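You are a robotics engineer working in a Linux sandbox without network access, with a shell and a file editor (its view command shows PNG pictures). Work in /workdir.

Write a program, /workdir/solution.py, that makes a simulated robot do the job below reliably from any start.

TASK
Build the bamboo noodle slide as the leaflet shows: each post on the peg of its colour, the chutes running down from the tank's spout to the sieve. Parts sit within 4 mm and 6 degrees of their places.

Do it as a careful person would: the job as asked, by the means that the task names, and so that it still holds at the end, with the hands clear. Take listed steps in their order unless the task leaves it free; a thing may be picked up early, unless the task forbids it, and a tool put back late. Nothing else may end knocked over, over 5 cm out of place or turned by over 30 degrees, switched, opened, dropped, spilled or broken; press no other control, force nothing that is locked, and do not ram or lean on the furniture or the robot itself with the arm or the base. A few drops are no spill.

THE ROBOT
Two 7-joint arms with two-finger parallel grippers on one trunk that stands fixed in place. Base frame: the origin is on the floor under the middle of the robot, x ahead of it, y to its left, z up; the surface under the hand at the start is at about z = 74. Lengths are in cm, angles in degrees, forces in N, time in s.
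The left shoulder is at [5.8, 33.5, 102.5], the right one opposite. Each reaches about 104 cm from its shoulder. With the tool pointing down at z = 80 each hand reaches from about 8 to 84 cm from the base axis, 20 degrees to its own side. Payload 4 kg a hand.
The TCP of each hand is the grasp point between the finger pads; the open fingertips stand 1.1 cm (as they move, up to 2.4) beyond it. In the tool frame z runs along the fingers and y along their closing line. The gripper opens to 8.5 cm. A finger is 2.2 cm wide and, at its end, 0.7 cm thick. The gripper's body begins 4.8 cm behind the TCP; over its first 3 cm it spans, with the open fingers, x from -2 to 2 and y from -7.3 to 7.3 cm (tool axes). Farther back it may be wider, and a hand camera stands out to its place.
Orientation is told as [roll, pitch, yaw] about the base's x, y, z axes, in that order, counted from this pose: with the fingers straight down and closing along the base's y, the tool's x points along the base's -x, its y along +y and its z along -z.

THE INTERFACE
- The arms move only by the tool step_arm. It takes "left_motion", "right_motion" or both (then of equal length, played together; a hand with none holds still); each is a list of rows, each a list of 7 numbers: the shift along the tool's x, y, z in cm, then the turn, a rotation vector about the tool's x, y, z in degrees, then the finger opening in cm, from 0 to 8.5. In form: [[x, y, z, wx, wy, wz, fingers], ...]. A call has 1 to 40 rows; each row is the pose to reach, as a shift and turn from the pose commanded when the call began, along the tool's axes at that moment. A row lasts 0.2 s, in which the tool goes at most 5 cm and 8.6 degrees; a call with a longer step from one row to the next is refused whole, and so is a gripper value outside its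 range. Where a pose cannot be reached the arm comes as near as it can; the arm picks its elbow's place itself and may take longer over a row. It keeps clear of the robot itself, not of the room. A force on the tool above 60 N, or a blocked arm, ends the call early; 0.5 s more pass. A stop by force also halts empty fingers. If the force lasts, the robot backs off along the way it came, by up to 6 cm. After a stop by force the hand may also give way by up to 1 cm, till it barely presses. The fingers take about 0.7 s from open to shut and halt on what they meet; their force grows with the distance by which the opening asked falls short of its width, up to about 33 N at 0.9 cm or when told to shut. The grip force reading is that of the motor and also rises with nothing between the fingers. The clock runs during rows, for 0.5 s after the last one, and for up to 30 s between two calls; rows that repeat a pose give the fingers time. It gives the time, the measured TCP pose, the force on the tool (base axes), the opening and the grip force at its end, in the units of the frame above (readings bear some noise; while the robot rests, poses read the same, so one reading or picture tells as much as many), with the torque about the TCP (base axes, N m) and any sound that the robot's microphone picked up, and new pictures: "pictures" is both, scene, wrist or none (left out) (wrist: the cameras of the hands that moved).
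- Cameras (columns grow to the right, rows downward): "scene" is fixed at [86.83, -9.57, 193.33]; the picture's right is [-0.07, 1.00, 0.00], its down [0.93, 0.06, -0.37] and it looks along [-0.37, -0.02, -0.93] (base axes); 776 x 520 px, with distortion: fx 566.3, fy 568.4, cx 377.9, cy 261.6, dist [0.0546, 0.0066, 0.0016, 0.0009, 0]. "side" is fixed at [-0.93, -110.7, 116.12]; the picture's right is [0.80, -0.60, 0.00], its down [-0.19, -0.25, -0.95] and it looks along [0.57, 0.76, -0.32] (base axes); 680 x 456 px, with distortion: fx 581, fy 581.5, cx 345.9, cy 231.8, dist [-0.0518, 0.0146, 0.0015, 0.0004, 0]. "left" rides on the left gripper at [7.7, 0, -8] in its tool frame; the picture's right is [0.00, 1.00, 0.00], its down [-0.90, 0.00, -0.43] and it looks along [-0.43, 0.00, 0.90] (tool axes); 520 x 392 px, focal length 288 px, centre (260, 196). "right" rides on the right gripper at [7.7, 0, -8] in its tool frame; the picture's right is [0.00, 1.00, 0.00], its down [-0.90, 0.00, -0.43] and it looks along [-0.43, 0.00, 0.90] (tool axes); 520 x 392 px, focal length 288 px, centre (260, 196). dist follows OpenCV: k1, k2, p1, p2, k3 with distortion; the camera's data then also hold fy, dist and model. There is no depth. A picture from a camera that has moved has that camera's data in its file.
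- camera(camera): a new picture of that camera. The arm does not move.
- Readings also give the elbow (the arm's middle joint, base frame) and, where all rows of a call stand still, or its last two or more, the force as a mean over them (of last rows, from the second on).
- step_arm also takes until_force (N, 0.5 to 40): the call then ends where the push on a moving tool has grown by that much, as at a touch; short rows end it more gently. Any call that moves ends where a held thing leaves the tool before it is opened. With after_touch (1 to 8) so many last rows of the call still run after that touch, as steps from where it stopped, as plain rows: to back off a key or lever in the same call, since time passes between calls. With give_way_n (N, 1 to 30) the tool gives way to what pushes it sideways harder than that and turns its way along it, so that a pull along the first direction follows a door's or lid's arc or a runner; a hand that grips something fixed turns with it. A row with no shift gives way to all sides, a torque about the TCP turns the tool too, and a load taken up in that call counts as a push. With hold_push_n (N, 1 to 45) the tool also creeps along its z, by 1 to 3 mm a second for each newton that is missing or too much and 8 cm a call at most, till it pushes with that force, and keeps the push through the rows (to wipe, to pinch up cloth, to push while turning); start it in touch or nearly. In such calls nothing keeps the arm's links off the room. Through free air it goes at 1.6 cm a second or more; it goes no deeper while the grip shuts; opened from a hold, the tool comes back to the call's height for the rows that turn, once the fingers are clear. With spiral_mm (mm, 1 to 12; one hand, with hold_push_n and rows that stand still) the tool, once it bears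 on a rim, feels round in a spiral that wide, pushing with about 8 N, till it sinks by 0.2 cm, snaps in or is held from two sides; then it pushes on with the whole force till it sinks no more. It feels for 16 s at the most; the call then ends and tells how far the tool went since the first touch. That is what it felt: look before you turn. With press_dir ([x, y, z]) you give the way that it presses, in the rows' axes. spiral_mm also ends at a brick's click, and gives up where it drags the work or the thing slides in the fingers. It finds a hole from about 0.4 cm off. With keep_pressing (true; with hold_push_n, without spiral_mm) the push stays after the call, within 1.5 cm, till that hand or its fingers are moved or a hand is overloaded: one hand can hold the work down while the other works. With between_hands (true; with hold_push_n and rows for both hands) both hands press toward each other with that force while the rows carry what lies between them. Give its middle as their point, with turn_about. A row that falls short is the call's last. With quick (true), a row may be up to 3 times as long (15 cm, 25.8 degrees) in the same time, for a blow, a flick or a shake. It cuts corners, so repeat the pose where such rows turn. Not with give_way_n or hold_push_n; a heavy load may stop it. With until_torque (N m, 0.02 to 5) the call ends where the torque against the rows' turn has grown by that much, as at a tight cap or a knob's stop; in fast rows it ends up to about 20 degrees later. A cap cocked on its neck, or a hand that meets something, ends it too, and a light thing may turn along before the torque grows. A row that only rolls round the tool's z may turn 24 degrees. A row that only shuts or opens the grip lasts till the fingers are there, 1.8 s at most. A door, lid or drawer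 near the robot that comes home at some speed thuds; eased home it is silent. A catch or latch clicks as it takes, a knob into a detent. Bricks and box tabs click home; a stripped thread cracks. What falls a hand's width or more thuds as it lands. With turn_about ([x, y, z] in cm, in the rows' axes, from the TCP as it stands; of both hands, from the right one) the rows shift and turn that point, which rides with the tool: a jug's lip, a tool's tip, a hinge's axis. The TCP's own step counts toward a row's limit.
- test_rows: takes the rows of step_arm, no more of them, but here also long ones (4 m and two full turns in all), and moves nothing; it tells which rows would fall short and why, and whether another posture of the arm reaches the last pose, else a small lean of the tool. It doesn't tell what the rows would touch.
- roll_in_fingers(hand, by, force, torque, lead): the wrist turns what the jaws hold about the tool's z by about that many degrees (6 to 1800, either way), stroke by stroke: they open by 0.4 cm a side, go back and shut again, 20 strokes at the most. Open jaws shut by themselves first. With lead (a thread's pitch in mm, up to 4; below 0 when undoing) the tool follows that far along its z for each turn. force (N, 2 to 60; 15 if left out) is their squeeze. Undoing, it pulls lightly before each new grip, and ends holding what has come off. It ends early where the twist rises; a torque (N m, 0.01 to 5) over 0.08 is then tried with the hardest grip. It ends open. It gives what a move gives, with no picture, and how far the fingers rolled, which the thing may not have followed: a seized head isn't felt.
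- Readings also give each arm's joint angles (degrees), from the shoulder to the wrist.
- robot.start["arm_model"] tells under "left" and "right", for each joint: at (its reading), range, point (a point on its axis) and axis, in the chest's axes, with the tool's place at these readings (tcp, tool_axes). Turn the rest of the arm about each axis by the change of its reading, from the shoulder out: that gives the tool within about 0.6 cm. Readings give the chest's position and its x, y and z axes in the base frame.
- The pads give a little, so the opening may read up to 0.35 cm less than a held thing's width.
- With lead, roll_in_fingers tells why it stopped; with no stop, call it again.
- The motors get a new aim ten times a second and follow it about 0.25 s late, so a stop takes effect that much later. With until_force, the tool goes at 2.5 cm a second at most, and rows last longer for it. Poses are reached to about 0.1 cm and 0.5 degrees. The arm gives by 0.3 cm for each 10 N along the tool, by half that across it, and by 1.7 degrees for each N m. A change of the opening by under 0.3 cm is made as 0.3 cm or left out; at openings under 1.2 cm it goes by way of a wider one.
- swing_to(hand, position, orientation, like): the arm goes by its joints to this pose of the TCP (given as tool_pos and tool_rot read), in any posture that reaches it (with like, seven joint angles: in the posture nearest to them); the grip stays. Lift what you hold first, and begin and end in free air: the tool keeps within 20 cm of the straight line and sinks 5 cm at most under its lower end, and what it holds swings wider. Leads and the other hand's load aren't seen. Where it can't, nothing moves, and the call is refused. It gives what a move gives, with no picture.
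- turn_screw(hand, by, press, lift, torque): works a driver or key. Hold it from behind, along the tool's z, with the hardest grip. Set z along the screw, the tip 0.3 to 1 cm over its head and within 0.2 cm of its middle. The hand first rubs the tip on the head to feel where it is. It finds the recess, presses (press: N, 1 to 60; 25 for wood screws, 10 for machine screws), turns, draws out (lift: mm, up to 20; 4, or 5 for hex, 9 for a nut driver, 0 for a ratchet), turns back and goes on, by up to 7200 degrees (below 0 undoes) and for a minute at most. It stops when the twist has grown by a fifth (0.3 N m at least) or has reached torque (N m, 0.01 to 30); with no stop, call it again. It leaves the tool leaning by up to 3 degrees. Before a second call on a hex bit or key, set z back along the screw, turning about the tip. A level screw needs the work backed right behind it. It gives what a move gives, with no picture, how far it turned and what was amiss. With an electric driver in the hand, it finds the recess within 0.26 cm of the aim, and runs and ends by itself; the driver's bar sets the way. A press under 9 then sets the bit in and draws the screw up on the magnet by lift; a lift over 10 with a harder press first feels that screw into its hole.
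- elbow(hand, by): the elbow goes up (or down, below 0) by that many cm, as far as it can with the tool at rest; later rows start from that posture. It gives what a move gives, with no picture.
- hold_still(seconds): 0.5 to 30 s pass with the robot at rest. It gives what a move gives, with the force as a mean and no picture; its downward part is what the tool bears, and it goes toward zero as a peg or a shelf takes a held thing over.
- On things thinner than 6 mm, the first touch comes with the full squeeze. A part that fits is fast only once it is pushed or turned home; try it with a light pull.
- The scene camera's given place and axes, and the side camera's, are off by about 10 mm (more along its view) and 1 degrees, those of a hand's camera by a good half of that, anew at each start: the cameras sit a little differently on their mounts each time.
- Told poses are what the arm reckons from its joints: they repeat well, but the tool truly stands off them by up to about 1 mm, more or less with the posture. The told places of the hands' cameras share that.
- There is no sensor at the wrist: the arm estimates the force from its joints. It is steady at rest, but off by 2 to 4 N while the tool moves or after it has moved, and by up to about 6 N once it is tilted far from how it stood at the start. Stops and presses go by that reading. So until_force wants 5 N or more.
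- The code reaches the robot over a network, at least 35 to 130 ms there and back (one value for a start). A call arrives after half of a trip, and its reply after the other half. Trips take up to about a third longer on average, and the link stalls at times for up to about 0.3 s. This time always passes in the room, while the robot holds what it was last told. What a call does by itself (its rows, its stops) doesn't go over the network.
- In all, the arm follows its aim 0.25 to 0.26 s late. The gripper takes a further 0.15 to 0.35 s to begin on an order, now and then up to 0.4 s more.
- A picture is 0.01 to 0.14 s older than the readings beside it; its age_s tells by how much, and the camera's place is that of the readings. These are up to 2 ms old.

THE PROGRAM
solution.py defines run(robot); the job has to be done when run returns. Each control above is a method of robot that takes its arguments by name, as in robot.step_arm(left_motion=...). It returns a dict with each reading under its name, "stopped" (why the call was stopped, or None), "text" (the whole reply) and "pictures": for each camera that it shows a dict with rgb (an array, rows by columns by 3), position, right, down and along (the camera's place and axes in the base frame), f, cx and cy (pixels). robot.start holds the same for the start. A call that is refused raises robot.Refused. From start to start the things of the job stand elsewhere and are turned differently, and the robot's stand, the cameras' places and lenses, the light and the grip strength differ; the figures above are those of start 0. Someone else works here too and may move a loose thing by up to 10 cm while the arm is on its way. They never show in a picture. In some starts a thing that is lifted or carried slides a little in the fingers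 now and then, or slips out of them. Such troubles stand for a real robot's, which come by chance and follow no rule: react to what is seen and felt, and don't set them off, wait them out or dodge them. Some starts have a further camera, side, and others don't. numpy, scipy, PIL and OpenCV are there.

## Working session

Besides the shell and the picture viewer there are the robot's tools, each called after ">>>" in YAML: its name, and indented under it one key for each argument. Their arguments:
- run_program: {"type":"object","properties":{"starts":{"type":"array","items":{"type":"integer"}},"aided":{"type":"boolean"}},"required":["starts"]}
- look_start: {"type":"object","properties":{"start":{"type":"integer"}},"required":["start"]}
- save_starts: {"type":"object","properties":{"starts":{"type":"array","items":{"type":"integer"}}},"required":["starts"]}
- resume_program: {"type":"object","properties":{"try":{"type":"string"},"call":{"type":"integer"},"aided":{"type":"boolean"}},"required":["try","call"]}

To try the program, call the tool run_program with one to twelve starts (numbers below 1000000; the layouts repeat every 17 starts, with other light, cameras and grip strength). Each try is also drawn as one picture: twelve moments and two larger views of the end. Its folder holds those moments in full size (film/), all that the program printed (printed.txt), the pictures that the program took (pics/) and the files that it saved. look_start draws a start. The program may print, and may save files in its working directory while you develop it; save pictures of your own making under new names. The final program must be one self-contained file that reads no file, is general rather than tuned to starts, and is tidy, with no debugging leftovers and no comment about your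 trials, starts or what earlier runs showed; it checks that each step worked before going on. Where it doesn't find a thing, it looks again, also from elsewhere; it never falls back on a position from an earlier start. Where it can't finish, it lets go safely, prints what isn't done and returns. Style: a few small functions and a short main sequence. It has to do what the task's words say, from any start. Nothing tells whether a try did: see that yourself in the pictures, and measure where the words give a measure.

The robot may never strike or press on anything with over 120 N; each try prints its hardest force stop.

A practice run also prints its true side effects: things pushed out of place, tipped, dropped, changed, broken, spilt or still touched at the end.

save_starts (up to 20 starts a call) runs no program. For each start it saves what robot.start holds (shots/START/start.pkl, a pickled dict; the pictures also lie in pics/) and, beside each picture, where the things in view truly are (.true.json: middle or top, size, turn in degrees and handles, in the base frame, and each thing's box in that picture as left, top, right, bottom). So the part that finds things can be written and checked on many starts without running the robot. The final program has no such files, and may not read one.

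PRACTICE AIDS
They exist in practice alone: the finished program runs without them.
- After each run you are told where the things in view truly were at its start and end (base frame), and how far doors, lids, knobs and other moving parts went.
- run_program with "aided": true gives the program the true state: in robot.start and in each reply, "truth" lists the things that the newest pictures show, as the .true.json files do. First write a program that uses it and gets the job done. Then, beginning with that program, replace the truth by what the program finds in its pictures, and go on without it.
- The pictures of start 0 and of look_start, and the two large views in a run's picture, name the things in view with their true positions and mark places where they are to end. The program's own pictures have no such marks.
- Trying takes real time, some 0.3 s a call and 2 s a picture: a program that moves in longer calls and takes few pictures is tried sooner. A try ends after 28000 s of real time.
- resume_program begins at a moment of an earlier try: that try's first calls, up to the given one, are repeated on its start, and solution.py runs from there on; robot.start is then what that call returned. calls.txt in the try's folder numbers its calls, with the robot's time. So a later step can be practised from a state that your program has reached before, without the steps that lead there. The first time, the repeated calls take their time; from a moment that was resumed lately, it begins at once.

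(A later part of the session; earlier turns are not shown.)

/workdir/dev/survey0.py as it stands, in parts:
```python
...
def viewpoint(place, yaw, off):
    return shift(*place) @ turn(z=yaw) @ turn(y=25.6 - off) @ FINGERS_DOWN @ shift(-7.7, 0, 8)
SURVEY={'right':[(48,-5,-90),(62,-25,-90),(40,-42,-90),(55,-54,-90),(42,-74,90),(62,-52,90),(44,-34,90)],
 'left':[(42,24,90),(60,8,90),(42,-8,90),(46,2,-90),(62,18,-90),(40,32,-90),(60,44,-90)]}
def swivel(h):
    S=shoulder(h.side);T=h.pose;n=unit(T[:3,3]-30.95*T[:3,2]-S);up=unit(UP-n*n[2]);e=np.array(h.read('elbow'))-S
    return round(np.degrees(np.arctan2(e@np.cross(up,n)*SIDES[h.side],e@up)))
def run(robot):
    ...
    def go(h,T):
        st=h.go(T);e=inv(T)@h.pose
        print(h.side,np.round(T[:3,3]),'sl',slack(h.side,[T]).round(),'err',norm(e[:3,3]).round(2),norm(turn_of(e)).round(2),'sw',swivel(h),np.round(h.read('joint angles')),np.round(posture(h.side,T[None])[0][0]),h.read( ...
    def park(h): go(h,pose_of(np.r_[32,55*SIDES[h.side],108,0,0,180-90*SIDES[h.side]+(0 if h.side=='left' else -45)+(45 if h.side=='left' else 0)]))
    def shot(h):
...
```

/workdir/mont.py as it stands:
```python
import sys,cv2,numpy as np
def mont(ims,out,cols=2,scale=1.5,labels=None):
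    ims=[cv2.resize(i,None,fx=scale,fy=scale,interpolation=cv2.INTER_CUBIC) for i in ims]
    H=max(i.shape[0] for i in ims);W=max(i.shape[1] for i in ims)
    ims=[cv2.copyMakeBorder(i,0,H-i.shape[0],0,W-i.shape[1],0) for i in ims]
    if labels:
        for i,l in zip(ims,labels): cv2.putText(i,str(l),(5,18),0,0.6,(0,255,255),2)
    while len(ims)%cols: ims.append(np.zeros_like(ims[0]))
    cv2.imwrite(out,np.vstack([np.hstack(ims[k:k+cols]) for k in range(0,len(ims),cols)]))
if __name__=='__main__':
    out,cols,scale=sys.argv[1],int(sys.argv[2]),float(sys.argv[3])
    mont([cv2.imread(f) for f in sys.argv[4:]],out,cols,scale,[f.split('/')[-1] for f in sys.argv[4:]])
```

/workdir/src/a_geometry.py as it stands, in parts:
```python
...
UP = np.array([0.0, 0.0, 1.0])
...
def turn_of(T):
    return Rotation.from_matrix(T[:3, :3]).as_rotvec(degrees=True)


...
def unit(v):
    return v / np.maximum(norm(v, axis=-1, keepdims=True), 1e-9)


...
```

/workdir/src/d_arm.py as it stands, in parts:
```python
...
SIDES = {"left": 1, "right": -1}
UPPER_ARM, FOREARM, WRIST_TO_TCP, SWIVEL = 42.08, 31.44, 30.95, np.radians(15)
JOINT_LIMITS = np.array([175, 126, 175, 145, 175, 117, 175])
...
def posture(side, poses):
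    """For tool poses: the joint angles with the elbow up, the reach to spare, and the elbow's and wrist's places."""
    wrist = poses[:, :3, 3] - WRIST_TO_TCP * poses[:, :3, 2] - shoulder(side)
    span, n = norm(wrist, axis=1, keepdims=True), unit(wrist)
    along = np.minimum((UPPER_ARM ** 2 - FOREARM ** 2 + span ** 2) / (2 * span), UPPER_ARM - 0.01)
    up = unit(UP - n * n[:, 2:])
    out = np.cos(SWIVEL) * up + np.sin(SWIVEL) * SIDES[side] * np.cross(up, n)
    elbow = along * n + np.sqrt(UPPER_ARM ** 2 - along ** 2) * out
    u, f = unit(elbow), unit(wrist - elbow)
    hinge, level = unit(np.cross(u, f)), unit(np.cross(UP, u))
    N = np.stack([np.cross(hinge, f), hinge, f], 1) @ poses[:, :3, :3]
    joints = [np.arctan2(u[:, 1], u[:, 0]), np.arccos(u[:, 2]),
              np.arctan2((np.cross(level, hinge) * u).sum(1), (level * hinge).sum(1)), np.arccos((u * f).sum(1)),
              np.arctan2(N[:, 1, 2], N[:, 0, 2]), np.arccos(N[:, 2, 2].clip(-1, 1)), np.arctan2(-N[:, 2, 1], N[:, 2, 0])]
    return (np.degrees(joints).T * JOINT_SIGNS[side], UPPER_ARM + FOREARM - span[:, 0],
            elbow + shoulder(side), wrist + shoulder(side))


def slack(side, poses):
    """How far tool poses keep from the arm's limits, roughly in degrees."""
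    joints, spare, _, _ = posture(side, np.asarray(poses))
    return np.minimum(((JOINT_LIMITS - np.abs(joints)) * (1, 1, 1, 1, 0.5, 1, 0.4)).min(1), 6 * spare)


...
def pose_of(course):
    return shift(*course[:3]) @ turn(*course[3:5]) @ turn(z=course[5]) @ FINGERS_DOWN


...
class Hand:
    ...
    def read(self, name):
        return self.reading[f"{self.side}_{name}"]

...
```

>>> run_program:
  starts: [0,1,2,3,4,5,6,7,8]
  aided: true

```text
start 0: the program ran to its end; ended at 69 s after 43 calls; force stops 0; side effects: none; picture: runs/007_start0/film.png
truly, at the start (base frame, cm): noodle slide base middle [48.6, -19.4, 75.7], turned -91.0 degrees; red-banded bamboo post middle [51.0, 3.0, 77.3], turned -90.0 degrees; red-banded bamboo post middle [37.2, 14.3, 77.3], turned -138.0 degrees; yellow-banded bamboo post middle [51.0, 9.2, 79.2], turned -90.0 degrees; yellow-banded bamboo post middle [61.6, 36.2, 78.4], turned -4.0 degrees; blue-banded bamboo post middle [51.0, 15.4, 81.1], turned -90.0 degrees; blue-banded bamboo post middle [57.8, 15.4, 81.1], turned -90.0 degrees; white-banded bamboo post middle [51.0, 21.6, 82.8], turned -90.0 degrees; white-banded bamboo post middle [57.8, 21.6, 82.8], turned -90.0 degrees; bamboo chute middle [44.6, -49.6, 77.2], turned 90.0 degrees; bamboo chute middle [51.4, -49.6, 77.2], turned 90.0 degrees; bamboo chute middle [73.7, -59.7, 76.4], turned -122.0 degrees; bamboo water tank middle [35.6, 24.9, 78.5], turned -142.0 degrees; cane spout middle [54.3, 5.4, 75.4], turned -91.0 degrees; tank lid middle [49.2, 30.4, 75.3], turned -135.0 degrees; striped dipping cup middle [43.2, 11.7, 77.1], turned -90.0 degrees
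truly, at the end (base frame, cm): noodle slide base middle [48.6, -19.4, 75.7], turned -91.0 degrees; red-banded bamboo post middle [51.0, 3.0, 77.3], turned -90.0 degrees; red-banded bamboo post middle [37.2, 14.3, 77.3], turned -138.0 degrees; yellow-banded bamboo post middle [51.0, 9.2, 79.2], turned -90.0 degrees; yellow-banded bamboo post middle [61.6, 36.2, 78.4], turned -4.0 degrees; blue-banded bamboo post middle [51.0, 15.4, 81.1], turned -90.0 degrees; blue-banded bamboo post middle [57.8, 15.4, 81.1], turned -90.0 degrees; white-banded bamboo post middle [51.0, 21.6, 82.8], turned -90.0 degrees; white-banded bamboo post middle [57.8, 21.6, 82.8], turned -90.0 degrees; bamboo chute middle [44.6, -49.6, 77.2], turned 90.0 degrees; bamboo chute middle [51.4, -49.6, 77.2], turned 90.0 degrees; bamboo chute middle [73.7, -59.7, 76.4], turned -122.0 degrees; bamboo water tank middle [35.6, 24.9, 78.5], turned -142.0 degrees; cane spout middle [54.3, 5.4, 75.4], turned -91.0 degrees; tank lid middle [49.2, 30.4, 75.3], turned -135.0 degrees; striped dipping cup middle [43.2, 11.7, 77.1], turned -90.0 degrees

start 1: the program ran to its end; ended at 70 s after 43 calls; force stops 0; side effects: none; picture: runs/007_start1/film.png
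truly, at the start (base frame, cm): noodle slide base middle [50.6, -24.8, 75.7], turned -89.0 degrees; red-banded bamboo post middle [51.0, -2.0, 77.3], turned -90.0 degrees; red-banded bamboo post middle [55.5, -4.5, 77.3], turned 112.0 degrees; yellow-banded bamboo post middle [51.0, 4.2, 79.2], turned -90.0 degrees; yellow-banded bamboo post middle [28.3, 11.4, 78.4], turned 20.0 degrees; blue-banded bamboo post middle [51.0, 10.4, 81.1], turned -90.0 degrees; blue-banded bamboo post middle [57.8, 10.4, 81.1], turned -90.0 degrees; white-banded bamboo post middle [51.0, 16.6, 82.8], turned -90.0 degrees; white-banded bamboo post middle [57.8, 16.6, 82.8], turned -90.0 degrees; bamboo chute middle [47.2, -54.1, 77.2], turned 90.0 degrees; bamboo chute middle [54.0, -54.1, 77.2], turned 90.0 degrees; bamboo chute middle [60.8, -54.1, 77.2], turned -90.0 degrees; bamboo water tank middle [60.2, 26.8, 78.0], turned 53.0 degrees; cane spout middle [26.7, 16.7, 74.6], turned 113.0 degrees; tank lid middle [35.2, 6.7, 76.1], turned -90.0 degrees; striped dipping cup middle [45.5, 9.0, 77.1], turned -179.0 degrees
truly, at the end (base frame, cm): noodle slide base middle [50.6, -24.8, 75.7], turned -89.0 degrees; red-banded bamboo post middle [51.0, -2.0, 77.3], turned -90.0 degrees; red-banded bamboo post middle [55.5, -4.5, 77.3], turned 112.0 degrees; yellow-banded bamboo post middle [51.0, 4.2, 79.2], turned -90.0 degrees; yellow-banded bamboo post middle [28.3, 11.4, 78.4], turned 20.0 degrees; blue-banded bamboo post middle [51.0, 10.4, 81.1], turned -90.0 degrees; blue-banded bamboo post middle [57.8, 10.4, 81.1], turned -90.0 degrees; white-banded bamboo post middle [51.0, 16.6, 82.8], turned -90.0 degrees; white-banded bamboo post middle [57.8, 16.6, 82.8], turned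 -90.0 degrees; bamboo chute middle [47.2, -54.1, 77.2], turned 90.0 degrees; bamboo chute middle [54.0, -54.1, 77.2], turned 90.0 degrees; bamboo chute middle [60.8, -54.1, 77.2], turned -90.0 degrees; bamboo water tank middle [60.2, 26.8, 78.0], turned 53.0 degrees; cane spout middle [26.7, 16.7, 74.6], turned 113.0 degrees; tank lid middle [35.2, 6.7, 76.1], turned -90.0 degrees; striped dipping cup middle [45.5, 9.0, 77.1], turned -179.0 degrees

start 2: the program ran to its end; ended at 72 s after 43 calls; force stops 0; side effects: none; picture: runs/007_start2/film.png
truly, at the start (base frame, cm): noodle slide base middle [41.9, -8.5, 75.7], turned -90.0 degrees; red-banded bamboo post middle [46.0, 13.0, 77.3], turned -90.0 degrees; red-banded bamboo post middle [65.2, 33.0, 76.5], turned 56.0 degrees; yellow-banded bamboo post middle [46.0, 19.2, 79.2], turned -90.0 degrees; yellow-banded bamboo post middle [23.9, 23.3, 78.4], turned 105.0 degrees; blue-banded bamboo post middle [46.0, 25.4, 81.1], turned -90.0 degrees; blue-banded bamboo post middle [52.8, 25.4, 81.1], turned -90.0 degrees; white-banded bamboo post middle [46.0, 31.6, 82.8], turned -90.0 degrees; white-banded bamboo post middle [52.8, 31.6, 82.8], turned -90.0 degrees; bamboo chute middle [42.3, -40.5, 77.2], turned 83.0 degrees; bamboo chute middle [49.0, -41.3, 77.2], turned 83.0 degrees; bamboo chute middle [63.1, -46.5, 75.7], turned 72.0 degrees; bamboo water tank middle [44.1, 40.6, 78.0], turned -121.0 degrees; cane spout middle [50.1, 12.3, 75.4], turned 107.0 degrees; tank lid middle [32.0, 41.9, 75.3], turned -159.0 degrees; striped dipping cup middle [38.8, 19.4, 77.1], turned 11.0 degrees
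truly, at the end (base frame, cm): noodle slide base middle [41.9, -8.5, 75.7], turned -90.0 degrees; red-banded bamboo post middle [46.0, 13.0, 77.3], turned -90.0 degrees; red-banded bamboo post middle [65.2, 33.0, 76.5], turned 56.0 degrees; yellow-banded bamboo post middle [46.0, 19.2, 79.2], turned -90.0 degrees; yellow-banded bamboo post middle [23.9, 23.3, 78.4], turned 105.0 degrees; blue-banded bamboo post middle [46.0, 25.4, 81.1], turned -90.0 degrees; blue-banded bamboo post middle [52.8, 25.4, 81.1], turned -90.0 degrees; white-banded bamboo post middle [46.0, 31.6, 82.8], turned -90.0 degrees; white-banded bamboo post middle [52.8, 31.6, 82.8], turned -90.0 degrees; bamboo chute middle [42.3, -40.5, 77.2], turned 83.0 degrees; bamboo chute middle [49.0, -41.3, 77.2], turned 83.0 degrees; bamboo chute middle [63.1, -46.5, 75.7], turned 72.0 degrees; bamboo water tank middle [44.1, 40.6, 78.0], turned -121.0 degrees; cane spout middle [50.1, 12.3, 75.4], turned 107.0 degrees; tank lid middle [32.0, 41.9, 75.3], turned -159.0 degrees; striped dipping cup middle [38.8, 19.4, 77.1], turned 11.0 degrees

start 3: the program ran to its end; ended at 70 s after 43 calls; force stops 0; side effects: none; picture: runs/007_start3/film.png
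truly, at the start (base frame, cm): noodle slide base middle [49.2, -23.6, 75.7], turned -90.0 degrees; red-banded bamboo post middle [51.0, -2.0, 77.3], turned -90.0 degrees; red-banded bamboo post middle [33.5, 0.4, 77.3], turned -140.0 degrees; yellow-banded bamboo post middle [51.0, 4.2, 79.2], turned -90.0 degrees; yellow-banded bamboo post middle [63.7, 23.0, 78.4], turned -44.0 degrees; blue-banded bamboo post middle [51.0, 10.4, 81.1], turned -90.0 degrees; blue-banded bamboo post middle [57.8, 10.4, 81.1], turned -90.0 degrees; white-banded bamboo post middle [51.0, 16.6, 82.8], turned -90.0 degrees; white-banded bamboo post middle [57.8, 16.6, 82.8], turned -90.0 degrees; bamboo chute middle [45.9, -54.2, 77.2], turned 89.0 degrees; bamboo chute middle [52.6, -54.3, 77.2], turned 89.0 degrees; bamboo chute middle [59.4, -54.5, 77.2], turned -91.0 degrees; bamboo water tank middle [40.5, 29.1, 78.0], turned 58.0 degrees; cane spout middle [44.2, 14.5, 75.4], turned 33.0 degrees; tank lid middle [35.2, 6.7, 76.1], turned -90.0 degrees; striped dipping cup middle [43.2, 6.7, 77.1], turned -90.0 degrees
truly, at the end (base frame, cm): noodle slide base middle [49.2, -23.6, 75.7], turned -90.0 degrees; red-banded bamboo post middle [51.0, -2.0, 77.3], turned -90.0 degrees; red-banded bamboo post middle [33.5, 0.4, 77.3], turned -140.0 degrees; yellow-banded bamboo post middle [51.0, 4.2, 79.2], turned -90.0 degrees; yellow-banded bamboo post middle [63.7, 23.0, 78.4], turned -44.0 degrees; blue-banded bamboo post middle [51.0, 10.4, 81.1], turned -90.0 degrees; blue-banded bamboo post middle [57.8, 10.4, 81.1], turned -90.0 degrees; white-banded bamboo post middle [51.0, 16.6, 82.8], turned -90.0 degrees; white-banded bamboo post middle [57.8, 16.6, 82.8], turned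 -90.0 degrees; bamboo chute middle [45.9, -54.2, 77.2], turned 89.0 degrees; bamboo chute middle [52.6, -54.3, 77.2], turned 89.0 degrees; bamboo chute middle [59.4, -54.5, 77.2], turned -91.0 degrees; bamboo water tank middle [40.5, 29.1, 78.0], turned 58.0 degrees; cane spout middle [44.2, 14.5, 75.4], turned 33.0 degrees; tank lid middle [35.2, 6.7, 76.1], turned -90.0 degrees; striped dipping cup middle [43.2, 6.7, 77.1], turned -90.0 degrees

start 4: the program ran to its end; ended at 72 s after 43 calls; force stops 0; side effects: none; picture: runs/007_start4/film.png
truly, at the start (base frame, cm): noodle slide base middle [43.6, -9.3, 75.7], turned -87.0 degrees; red-banded bamboo post middle [47.6, 11.9, 77.3], turned 151.0 degrees; red-banded bamboo post middle [35.3, 33.6, 77.3], turned 88.0 degrees; yellow-banded bamboo post middle [51.0, 19.2, 79.2], turned -90.0 degrees; yellow-banded bamboo post middle [32.6, 14.9, 79.2], turned -164.0 degrees; blue-banded bamboo post middle [51.0, 25.4, 81.1], turned -90.0 degrees; blue-banded bamboo post middle [57.8, 25.4, 81.1], turned -90.0 degrees; white-banded bamboo post middle [51.0, 31.6, 82.8], turned -90.0 degrees; white-banded bamboo post middle [57.8, 31.6, 82.8], turned -90.0 degrees; bamboo chute middle [47.3, -41.1, 77.2], turned 87.0 degrees; bamboo chute middle [54.1, -41.4, 77.2], turned 87.0 degrees; bamboo chute middle [60.9, -41.7, 77.2], turned -93.0 degrees; bamboo water tank middle [45.2, 39.7, 78.0], turned 5.0 degrees; cane spout middle [64.1, 34.0, 74.6], turned 153.0 degrees; tank lid middle [29.0, 29.1, 75.7], turned 1.0 degrees; striped dipping cup middle [43.2, 21.7, 77.1], turned -90.0 degrees
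truly, at the end (base frame, cm): noodle slide base middle [43.6, -9.3, 75.7], turned -87.0 degrees; red-banded bamboo post middle [47.6, 11.9, 77.3], turned 151.0 degrees; red-banded bamboo post middle [35.3, 33.6, 77.3], turned 88.0 degrees; yellow-banded bamboo post middle [51.0, 19.2, 79.2], turned -90.0 degrees; yellow-banded bamboo post middle [32.6, 14.9, 79.2], turned -164.0 degrees; blue-banded bamboo post middle [51.0, 25.4, 81.1], turned -90.0 degrees; blue-banded bamboo post middle [57.8, 25.4, 81.1], turned -90.0 degrees; white-banded bamboo post middle [51.0, 31.6, 82.8], turned -90.0 degrees; white-banded bamboo post middle [57.8, 31.6, 82.8], turned -90.0 degrees; bamboo chute middle [47.3, -41.1, 77.2], turned 87.0 degrees; bamboo chute middle [54.1, -41.4, 77.2], turned 87.0 degrees; bamboo chute middle [60.9, -41.7, 77.2], turned -93.0 degrees; bamboo water tank middle [45.2, 39.7, 78.0], turned 5.0 degrees; cane spout middle [64.1, 34.0, 74.6], turned 153.0 degrees; tank lid middle [29.0, 29.1, 75.7], turned 1.0 degrees; striped dipping cup middle [43.2, 21.7, 77.1], turned -90.0 degrees

start 5: the program ran to its end; ended at 67 s after 43 calls; force stops 0; side effects: none; picture: runs/007_start5/film.png
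truly, at the start (base frame, cm): noodle slide base middle [49.2, -23.3, 75.7], turned -90.0 degrees; red-banded bamboo post middle [45.5, -2.3, 77.3], turned 47.0 degrees; red-banded bamboo post middle [56.7, 1.4, 77.3], turned 12.0 degrees; yellow-banded bamboo post middle [44.5, 12.4, 79.2], turned 74.0 degrees; yellow-banded bamboo post middle [62.5, 28.0, 78.4], turned -22.0 degrees; blue-banded bamboo post middle [51.0, 10.4, 81.1], turned -90.0 degrees; blue-banded bamboo post middle [57.8, 10.4, 81.1], turned -90.0 degrees; white-banded bamboo post middle [51.0, 16.6, 82.8], turned -90.0 degrees; white-banded bamboo post middle [57.8, 16.6, 82.8], turned -90.0 degrees; bamboo chute middle [45.0, -55.8, 77.2], turned 91.0 degrees; bamboo chute middle [51.8, -55.8, 77.2], turned 91.0 degrees; bamboo chute middle [59.7, -54.1, 77.2], turned 92.0 degrees; bamboo water tank middle [44.2, 25.2, 78.0], turned -25.0 degrees; cane spout middle [54.5, 17.7, 75.4], turned -91.0 degrees; tank lid middle [30.4, 1.7, 76.0], turned 107.0 degrees; striped dipping cup middle [43.2, 6.7, 77.1], turned -90.0 degrees
truly, at the end (base frame, cm): noodle slide base middle [49.2, -23.3, 75.7], turned -90.0 degrees; red-banded bamboo post middle [45.5, -2.3, 77.3], turned 47.0 degrees; red-banded bamboo post middle [56.7, 1.4, 77.3], turned 12.0 degrees; yellow-banded bamboo post middle [44.5, 12.4, 79.2], turned 74.0 degrees; yellow-banded bamboo post middle [62.5, 28.0, 78.4], turned -22.0 degrees; blue-banded bamboo post middle [51.0, 10.4, 81.1], turned -90.0 degrees; blue-banded bamboo post middle [57.8, 10.4, 81.1], turned -90.0 degrees; white-banded bamboo post middle [51.0, 16.6, 82.8], turned -90.0 degrees; white-banded bamboo post middle [57.8, 16.6, 82.8], turned -90.0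 degrees; bamboo chute middle [45.0, -55.8, 77.2], turned 91.0 degrees; bamboo chute middle [51.8, -55.8, 77.2], turned 91.0 degrees; bamboo chute middle [59.7, -54.1, 77.2], turned 92.0 degrees; bamboo water tank middle [44.2, 25.2, 78.0], turned -25.0 degrees; cane spout middle [54.5, 17.7, 75.4], turned -91.0 degrees; tank lid middle [30.4, 1.7, 76.0], turned 107.0 degrees; striped dipping cup middle [43.2, 6.7, 77.1], turned -90.0 degrees

start 6: the program ran to its end; ended at 70 s after 43 calls; force stops 0; side effects: none; picture: runs/007_start6/film.png
truly, at the start (base frame, cm): noodle slide base middle [46.6, -23.3, 75.7], turned -90.0 degrees; red-banded bamboo post middle [47.5, -2.7, 77.3], turned 106.0 degrees; red-banded bamboo post middle [33.0, 22.4, 75.2], turned -3.0 degrees; yellow-banded bamboo post middle [51.0, 4.2, 79.2], turned -90.0 degrees; yellow-banded bamboo post middle [74.9, 17.2, 78.4], turned -128.0 degrees; blue-banded bamboo post middle [51.0, 10.4, 81.1], turned -90.0 degrees; blue-banded bamboo post middle [57.8, 10.4, 81.1], turned -90.0 degrees; white-banded bamboo post middle [51.0, 16.6, 82.8], turned -90.0 degrees; white-banded bamboo post middle [57.8, 16.6, 82.8], turned -90.0 degrees; bamboo chute middle [46.9, -55.1, 77.2], turned 92.0 degrees; bamboo chute middle [53.7, -54.8, 77.2], turned 92.0 degrees; bamboo chute middle [60.5, -54.6, 77.2], turned -88.0 degrees; bamboo water tank middle [39.5, 21.9, 78.5], turned -4.0 degrees; cane spout middle [63.5, 23.6, 74.6], turned 13.0 degrees; tank lid middle [55.0, 25.6, 75.3], turned 148.0 degrees; striped dipping cup middle [40.7, 2.6, 77.1], turned 171.0 degrees
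truly, at the end (base frame, cm): noodle slide base middle [46.6, -23.3, 75.7], turned -90.0 degrees; red-banded bamboo post middle [47.5, -2.7, 77.3], turned 106.0 degrees; red-banded bamboo post middle [33.0, 22.4, 75.2], turned -3.0 degrees; yellow-banded bamboo post middle [51.0, 4.2, 79.2], turned -90.0 degrees; yellow-banded bamboo post middle [74.9, 17.2, 78.4], turned -128.0 degrees; blue-banded bamboo post middle [51.0, 10.4, 81.1], turned -90.0 degrees; blue-banded bamboo post middle [57.8, 10.4, 81.1], turned -90.0 degrees; white-banded bamboo post middle [51.0, 16.6, 82.8], turned -90.0 degrees; white-banded bamboo post middle [57.8, 16.6, 82.8], turned -90.0 degrees; bamboo chute middle [46.9, -55.1, 77.2], turned 92.0 degrees; bamboo chute middle [53.7, -54.8, 77.2], turned 92.0 degrees; bamboo chute middle [60.5, -54.6, 77.2], turned -88.0 degrees; bamboo water tank middle [39.5, 21.9, 78.5], turned -4.0 degrees; cane spout middle [63.5, 23.6, 74.6], turned 13.0 degrees; tank lid middle [55.0, 25.6, 75.3], turned 148.0 degrees; striped dipping cup middle [40.7, 2.6, 77.1], turned 171.0 degrees

start 7: the program ran to its end; ended at 72 s after 43 calls; force stops 0; side effects: none; picture: runs/007_start7/film.png
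truly, at the start (base frame, cm): noodle slide base middle [43.0, -8.8, 75.7], turned -91.0 degrees; red-banded bamboo post middle [46.0, 13.0, 77.3], turned -90.0 degrees; red-banded bamboo post middle [35.5, 39.2, 76.5], turned -126.0 degrees; yellow-banded bamboo post middle [46.0, 19.2, 79.2], turned -90.0 degrees; yellow-banded bamboo post middle [61.1, 32.3, 78.4], turned 105.0 degrees; blue-banded bamboo post middle [46.0, 25.4, 81.1], turned -90.0 degrees; blue-banded bamboo post middle [52.8, 25.4, 81.1], turned -90.0 degrees; white-banded bamboo post middle [46.0, 31.6, 82.8], turned -90.0 degrees; white-banded bamboo post middle [52.8, 31.6, 82.8], turned -90.0 degrees; bamboo chute middle [41.1, -40.9, 77.2], turned 90.0 degrees; bamboo chute middle [47.9, -40.8, 77.2], turned 90.0 degrees; bamboo chute middle [54.7, -40.8, 77.2], turned -90.0 degrees; bamboo water tank middle [44.1, 40.7, 78.0], turned 2.0 degrees; cane spout middle [37.1, 31.6, 75.4], turned 150.0 degrees; tank lid middle [30.2, 21.7, 76.1], turned -90.0 degrees; striped dipping cup middle [38.2, 21.7, 77.1], turned -90.0 degrees
truly, at the end (base frame, cm): noodle slide base middle [43.0, -8.8, 75.7], turned -91.0 degrees; red-banded bamboo post middle [46.0, 13.0, 77.3], turned -90.0 degrees; red-banded bamboo post middle [35.5, 39.2, 76.5], turned -126.0 degrees; yellow-banded bamboo post middle [46.0, 19.2, 79.2], turned -90.0 degrees; yellow-banded bamboo post middle [61.1, 32.3, 78.4], turned 105.0 degrees; blue-banded bamboo post middle [46.0, 25.4, 81.1], turned -90.0 degrees; blue-banded bamboo post middle [52.8, 25.4, 81.1], turned -90.0 degrees; white-banded bamboo post middle [46.0, 31.6, 82.8], turned -90.0 degrees; white-banded bamboo post middle [52.8, 31.6, 82.8],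 turned -90.0 degrees; bamboo chute middle [41.1, -40.9, 77.2], turned 90.0 degrees; bamboo chute middle [47.9, -40.8, 77.2], turned 90.0 degrees; bamboo chute middle [54.7, -40.8, 77.2], turned -90.0 degrees; bamboo water tank middle [44.1, 40.7, 78.0], turned 2.0 degrees; cane spout middle [37.1, 31.6, 75.4], turned 150.0 degrees; tank lid middle [30.2, 21.7, 76.1], turned -90.0 degrees; striped dipping cup middle [38.2, 21.7, 77.1], turned -90.0 degrees

start 8: the program ran to its end; ended at 72 s after 43 calls; force stops 0; side effects: none; picture: runs/007_start8/film.png
truly, at the start (base frame, cm): noodle slide base middle [47.4, -24.4, 75.7], turned -88.0 degrees; red-banded bamboo post middle [42.7, -2.1, 77.3], turned -3.0 degrees; red-banded bamboo post middle [77.6, 22.2, 76.5], turned 128.0 degrees; yellow-banded bamboo post middle [51.0, 4.2, 79.2], turned -90.0 degrees; yellow-banded bamboo post middle [37.2, -2.7, 79.2], turned -15.0 degrees; blue-banded bamboo post middle [51.0, 10.4, 81.1], turned -90.0 degrees; blue-banded bamboo post middle [57.8, 10.4, 81.1], turned -90.0 degrees; white-banded bamboo post middle [51.0, 16.6, 82.8], turned -90.0 degrees; white-banded bamboo post middle [57.8, 16.6, 82.8], turned -90.0 degrees; bamboo chute middle [46.4, -55.7, 77.2], turned 84.0 degrees; bamboo chute middle [53.2, -56.5, 77.2], turned 84.0 degrees; bamboo chute middle [60.0, -64.2, 77.2], turned 89.0 degrees; bamboo water tank middle [42.4, 14.3, 78.8], turned -90.0 degrees; cane spout middle [56.5, 0.8, 75.4], turned -21.0 degrees; tank lid middle [30.3, -1.4, 76.0], turned -83.0 degrees; striped dipping cup middle [43.2, 6.7, 77.1], turned -90.0 degrees
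truly, at the end (base frame, cm): noodle slide base middle [47.4, -24.4, 75.7], turned -88.0 degrees; red-banded bamboo post middle [42.7, -2.1, 77.3], turned -3.0 degrees; red-banded bamboo post middle [77.6, 22.2, 76.5], turned 128.0 degrees; yellow-banded bamboo post middle [51.0, 4.2, 79.2], turned -90.0 degrees; yellow-banded bamboo post middle [37.2, -2.7, 79.2], turned -15.0 degrees; blue-banded bamboo post middle [51.0, 10.4, 81.1], turned -90.0 degrees; blue-banded bamboo post middle [57.8, 10.4, 81.1], turned -90.0 degrees; white-banded bamboo post middle [51.0, 16.6, 82.8], turned -90.0 degrees; white-banded bamboo post middle [57.8, 16.6, 82.8], turned -90.0 degrees; bamboo chute middle [46.4, -55.7, 77.2], turned 84.0 degrees; bamboo chute middle [53.2, -56.5, 77.2], turned 84.0 degrees; bamboo chute middle [60.0, -64.2, 77.2], turned 89.0 degrees; bamboo water tank middle [42.4, 14.3, 78.8], turned -90.0 degrees; cane spout middle [56.5, 0.8, 75.4], turned -21.0 degrees; tank lid middle [30.3, -1.4, 76.0], turned -83.0 degrees; striped dipping cup middle [43.2, 6.7, 77.1], turned -90.0 degrees
```

```bash
cd /workdir; cat runs/007_start2/log.txt | sed 's/  */ /g' | cut -c1-200; ls runs/007_start2 runs/007_start2/pics | head -20; python3 -c "
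import pickle,cv2,numpy as np
from mont import mont
L=pickle.load(open(f'runs/007_start6/exp.pkl','rb'))
mont([c['rgb'][::-1,::-1,::-1].copy() for sd,c,o,t in L],f'v/a.png',5,.75,list(range(len(L))))"
```

```text
left [ 49. 57. 108.] sl [6.] err 0.05 0.0 sw -17 [ -10. 27. 33. 68. -14. 89. -139.] [ -45. 27. -28. 68. 12. 88. -161.] [24.81, 37.11, 139.9] 1.3 None
right [ 38. -3. 108.] sl [20.] err 0.07 0.14 sw 3 [ 39. 17. -6. 80. 2. 83. 136.] [ 19. 20. -36. 80. 12. 84. 126.] [15.7, -25.9, 142.78] 2.1 None
left [ 32. 55. 108.] sl [36.] err 0.09 0.17 sw 0 [-36. 4. 4. 96. -0. 80. 86.] [-103. 11. -75. 96. 10. 81. 72.] [8.12, 35.3, 144.4] 8.9 None
right [ 48. -11. 107.] sl [41.] err 0.08 0.1 sw -5 [ 28. 19. 12. 80. -17. 78. 76.] [ -2. 21. -34. 80. -0. 76. 61.] [18.4, -26.98, 142.29] 12.3 None
right [ 62. -31. 107.] sl [25.] err 0.07 0.16 sw -10 [ 2. 36. 16. 52. -23. 95. 100.] [-14. 37. -21. 52. -1. 92. 86.] [31.1, -32.59, 136.29] 14.7 None
right [ 40. -48. 107.] sl [25.] err 0.11 0.1 sw -5 [-17. 13. 20. 89. -15. 88. 129.] [-65. 16. -44. 88. -1. 85. 112.] [15.08, -36.41, 143.41] 17.3 None
right [ 55. -60. 107.] sl [13.] err 0.04 0.1 sw -15 [-28. 43. 21. 41. -25. 107. 129.] [-41. 43. -19. 42. 1. 104. 116.] [31.22, -46.79, 133.2] 19.6 None
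right [ 42. -68. 107.] sl [40.] err 0.05 0.2 sw -43 [ 4. 33. 76. 80. -27. 78. -23.] [-59. 22. -33. 79. 24. 77. -66.] [29.61, -32.2, 137.3] 25.3 None
right [ 62. -46. 107.] sl [24.] err 0.05 0.12 sw -56 [ 20. 47. 72. 53. -34. 96. -56.] [-15. 37. -21. 52. 26. 93. -91.] [35.61, -23.31, 130.72] 28.0 None
right [ 44. -28. 107.] sl [21.] err 0.11 0.29 sw -52 [ 73. 35. 95. 91. -22. 87. -68.] [ -16. 16. -45. 89. 23. 87. -121.] [14.39, -9.99, 136.81] 30.3 None
right [ 42. -11. 97.] sl [15.] err 0.04 0.24 sw -52 [ 81. 42. 85. 98. -42. 81. -79.] [ 8. 23. -35. 97. 15. 65. -137.] [11.6, -5.01, 133.4] 32.4 None
right [43. -8. 97.] sl [51.] err 0.06 0.14 sw -32 [ 73. 31. 61. 95. -29. 71. -6.] [ 12. 25. -32. 93. 15. 66. -48.] [13.4, -12.0, 138.2] 35.9 None
right [ 43. -9. 108.] sl [33.] err 0.06 0.14 sw -31 [ 74. 26. 64. 80. -23. 88. -11.] [ 11. 21. -34. 78. 12. 84. -45.] [12.19, -15.21, 140.09] 37.6 None
right [ 32. -55. 108.] sl [36.] err 0.05 0.1 sw 37 [ 70. -26. 83. 98. 26. 86. 55.] [-103. 11. -75. 96. 10. 81. 72.] [1.01, -50.0, 140.69] 40.8 None
left [ 42. 30. 107.] sl [36.] err 0.06 0.41 sw 3 [-18. 8. -13. 94. -12. 79. 97.] [-54. 12. -59. 95. -3. 77. 86.] [11.4, 35.3, 144.1] 43.0 None
left [ 60. 14. 107.] sl [30.] err 0.17 0.36 sw 12 [ 6. 36. -16. 54. -4. 87. 72.] [ 3. 36. -22. 54. -0. 87. 69.] [30.3, 31.2, 136.8] 45.4 None
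left [ 42. -2. 107.] sl [44.] err 0.07 0.31 sw 10 [ 25. 21. -20. 78. -3. 72. 48.] [ 18. 23. -32. 77. 3. 73. 43.] [20.0, 27.2, 141.71] 47.7 None
left [ 46. -4. 107.] sl [8.] err 0.08 0.42 sw -16 [ 55. 42. 23. 42. -5. 106. -128.] [ 42. 43. -19. 40. 21. 109. -142.] [22.62, 9.89, 133.5] 53.4 None
left [ 62. 12. 107.] sl [5.] err 0.1 0.39 sw -18 [ 32. 50. 23. 26. -5. 110. -107.] [ 23. 51. -17. 25. 26. 112. -117.] [33.89, 16.6, 129.29] 55.5 None
left [ 40. 26. 107.] sl [19.] err 0.06 0.41 sw -5 [ 44. 8. 26. 95. 10. 82. -110.] [ -22. 13. -56. 94. 22. 87. -127.] [10.8, 29.2, 144.11] 57.8 None
left [ 60. 38. 107.] sl [24.] err 0.11 0.33 sw -18 [ 16. 34. 29. 59. -2. 89. -81.] [ -9. 34. -23. 58. 26. 93. -101.] [29.0, 26.99, 137.2] 60.3 None
left [36. 5. 97.] sl [11.] err 0.29 0.36 sw -6 [ 57. 19. 18. 99. -6. 63. -128.] [ 18. 22. -36. 98. 15. 65. -148.] [13.89, 21.69, 142.2] 63.4 None
left [40. 1. 97.] sl [33.] err 0.09 0.32 sw -2 [ 47. 25. 6. 90. -2. 66. -76.] [ 25. 27. -30. 89. 15. 68. -92.] [18.3, 20.39, 140.7] 65.9 None
left [ 40. 1. 108.] sl [31.] err 0.09 0.14 sw -2 [ 47. 21. 6. 75. -2. 85. -76.] [ 25. 23. -31. 74. 12. 86. -89.] [16.5, 22.4, 141.79] 67.8 None
left [ 32. 55. 108.] sl [36.] err 0.09 0.32 sw -3 [-15. 4. 28. 96. -2. 80. 88.] [-103. 11. -75. 96. 10. 81. 72.] [8.91, 34.4, 144.41] 71.7 None
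runs/007_start2:
calls.txt
exp.pkl
film
film.png
log.txt
pics
printed.txt
solution.py

runs/007_start2/pics:
000_left.json
000_left.png
000_right.json
000_right.png
000_scene.json
000_scene.png
000_side.json
000_side.png
006_right.json
```

View /workdir/v/a.png

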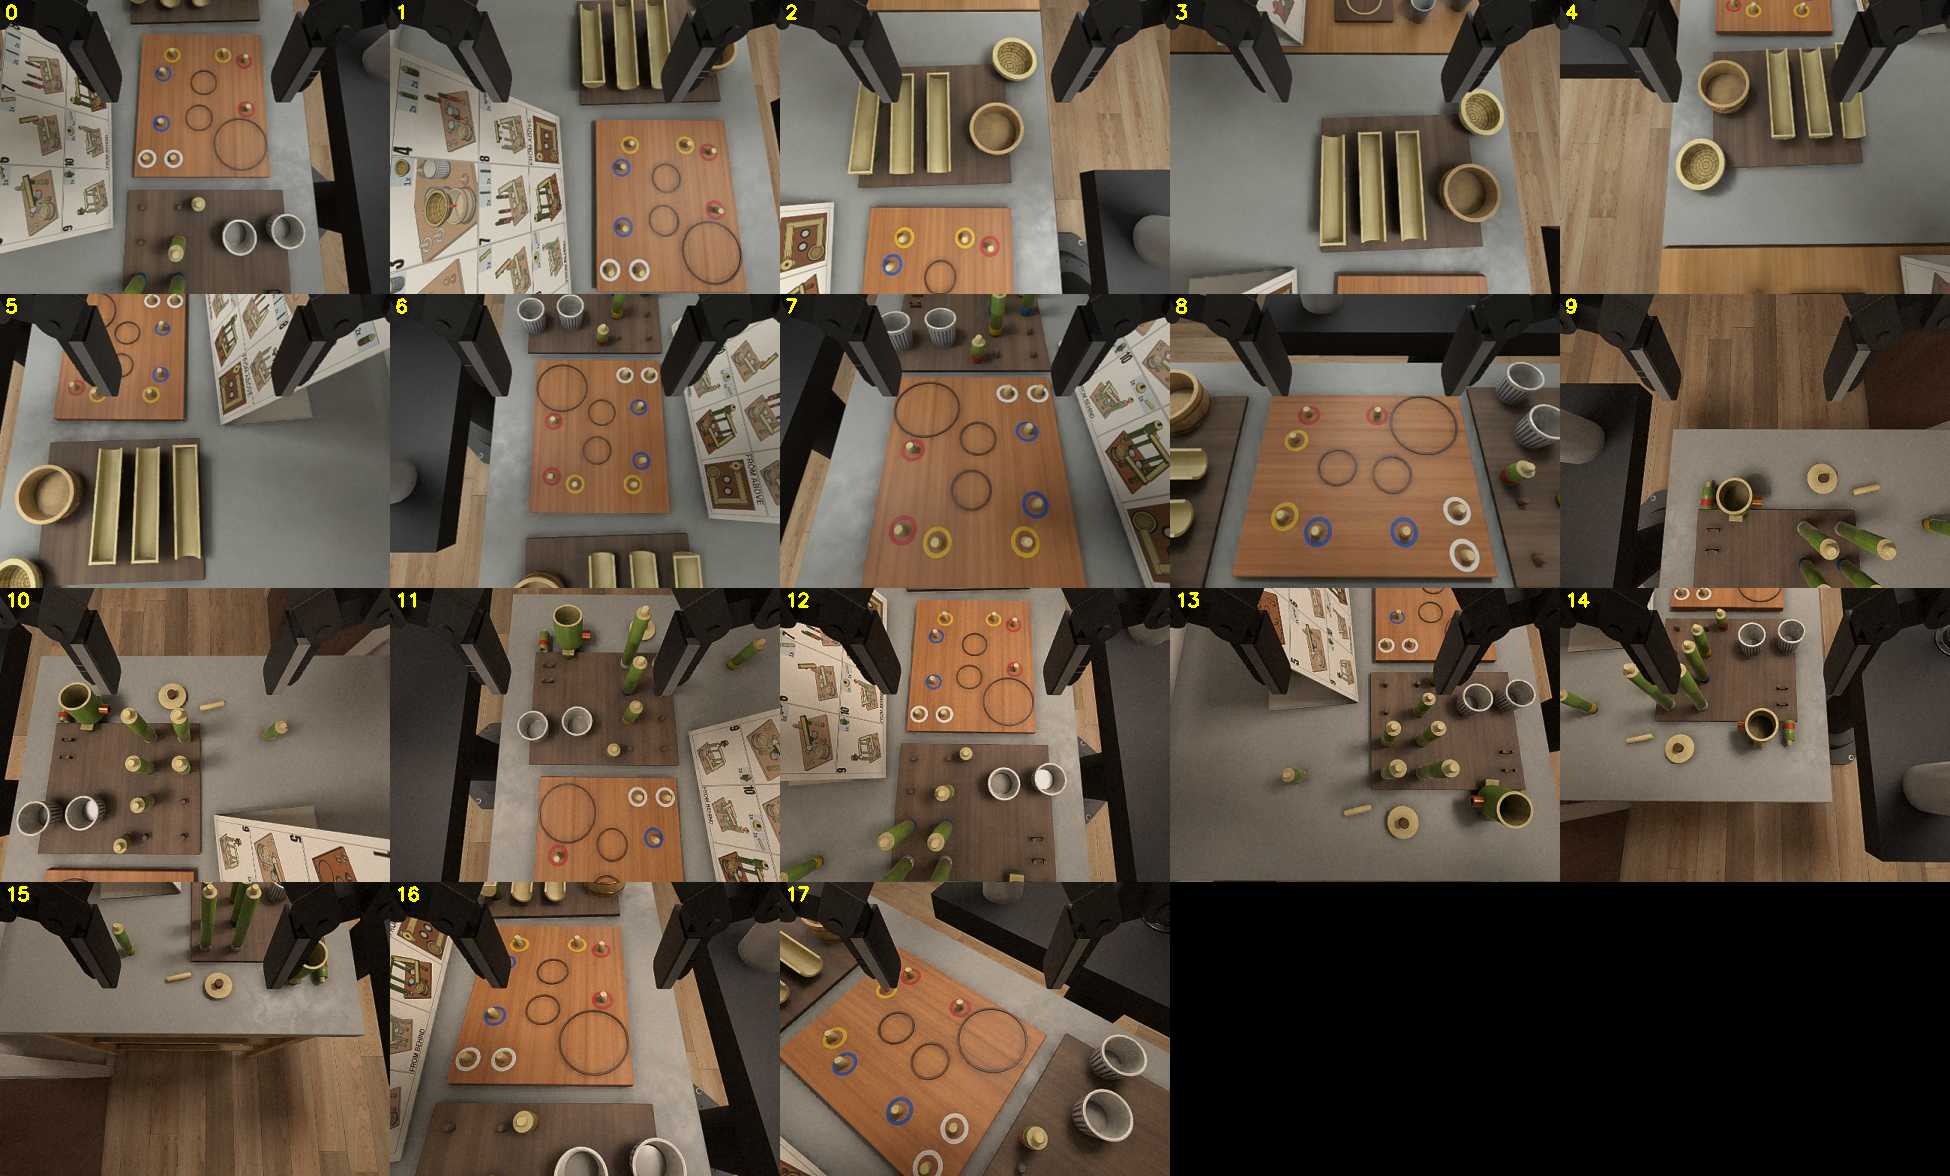

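```bash
cd /workdir && python3 - <<'EOF'
s=open('src/d_arm.py').read()
s=s.replace("UPPER_ARM, FOREARM, WRIST_TO_TCP, SWIVEL = 42.08, 31.44, 30.95, np.radians(15)","UPPER_ARM, FOREARM, WRIST_TO_TCP = 42.08, 31.44, 30.95")
s=s.replace('''    up = unit(UP - n * n[:, 2:])
    out = np.cos(SWIVEL) * up + np.sin(SWIVEL) * SIDES[side] * np.cross(up, n)
    elbow = along * n + np.sqrt(UPPER_ARM ** 2 - along ** 2) * out
    u, f = unit(elbow), unit(wrist - elbow)
    hinge, level = unit(np.cross(u, f)), unit(np.cross(UP, u))
    N = np.stack([np.cross(hinge, f), hinge, f], 1) @ poses[:, :3, :3]
    joints = [np.arctan2(u[:, 1], u[:, 0]), np.arccos(u[:, 2]),
              np.arctan2((np.cross(level, hinge) * u).sum(1), (level * hinge).sum(1)), np.arccos((u * f).sum(1)),
''','''    elbow = along * n + np.sqrt(UPPER_ARM ** 2 - along ** 2) * unit(UP - n * n[:, 2:])
    u, f, hinge = unit(elbow), unit(wrist - elbow), unit(np.cross(UP, n))
    N = np.stack([np.cross(hinge, f), hinge, f], 1) @ poses[:, :3, :3]
    joints = [np.arctan2(n[:, 1], n[:, 0]), np.arcsin((np.cross(UP, u) * hinge).sum(1)), 0 * n[:, 0],
              np.arccos((u * f).sum(1)),
''')
open('src/d_arm.py','w').write(s)
s=open('dev/survey0.py').read()
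s=s.replace("    def park(h): go(h,pose_of(np.r_[32,55*SIDES[h.side],108,0,0,180-90*SIDES[h.side]+(0 if h.side=='left' else -45)+(45 if h.side=='left' else 0)]))",
"""        if abs(swivel(h))>20:
            P=h.pose;h.reading=robot.elbow(hand=h.side,by=30);e=inv(P)@h.pose
            print('  elbow',swivel(h),np.round(h.read('joint angles')),h.reading['time_s'],norm(e[:3,3]).round(2),norm(turn_of(e)).round(2),h.reading['stopped'],h.reading['text'][:150].replace('\\n',' '),file=txt,flush=True)
    def park(h): go(h,pose_of(np.r_[42,62*SIDES[h.side],108,0,0,180]))""")
s=s.replace("'left':[(42,24,90),(60,8,90),(42,-8,90),(46,2,-90),(62,18,-90),(40,32,-90),(60,44,-90)]","'left':[(62,24,90),(42,12,90),(55,-5,90),(44,4,-90),(60,20,-90),(42,36,-90)]")
open('dev/survey0.py','w').write(s)
EOF
cat src/a_geometry.py src/d_arm.py dev/survey0.py > solution.py; python3 - <<'EOF'
exec(open('solution.py').read())
for s in SIDES:
    for x,y,yaw in SURVEY[s]:
        T=viewpoint((x,y,117),yaw,12);print(s,T[:3,3].round(),slack(s,[T]).round(),posture(s,T[None])[0].round())
EOF
```

```text
left [ 62.  30. 107.] [25.] [[ -3.  36.   0.  52. -14.  92.  93.]]
left [ 42.  18. 107.] [38.] [[ 13.   9.   0.  94. -14.  75.  80.]]
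left [ 55.   1. 107.] [33.] [[ 28.  35.   0.  55. -12.  84.  63.]]
left [ 44.  -2. 107.] [14.] [[  48.   37.    0.   50.    9.  103. -137.]]
left [ 60.  14. 107.] [13.] [[  26.   44.    0.   38.   13.  104. -114.]]
left [ 42.  30. 107.] [27.] [[  16.    9.    0.   93.   13.   82. -108.]]
right [ 48. -11. 107.] [40.] [[ 20.  19.  -0.  80. -13.  77.  72.]]
right [ 62. -31. 107.] [24.] [[ -4.  36.  -0.  52. -14.  93.  94.]]
right [ 40. -48. 107.] [21.] [[-32.  13.  -0.  88. -12.  86. 124.]]
right [ 55. -60. 107.] [13.] [[-34.  42.  -0.  42. -12. 104. 122.]]
right [ 42. -68. 107.] [43.] [[-37.  20.  -0.  79.  11.  74. -55.]]
right [ 62. -46. 107.] [26.] [[ -6.  36.  -0.  52.  14.  91. -84.]]
right [ 44. -28. 107.] [26.] [[  18.   13.   -0.   89.   13.   83. -110.]]
```

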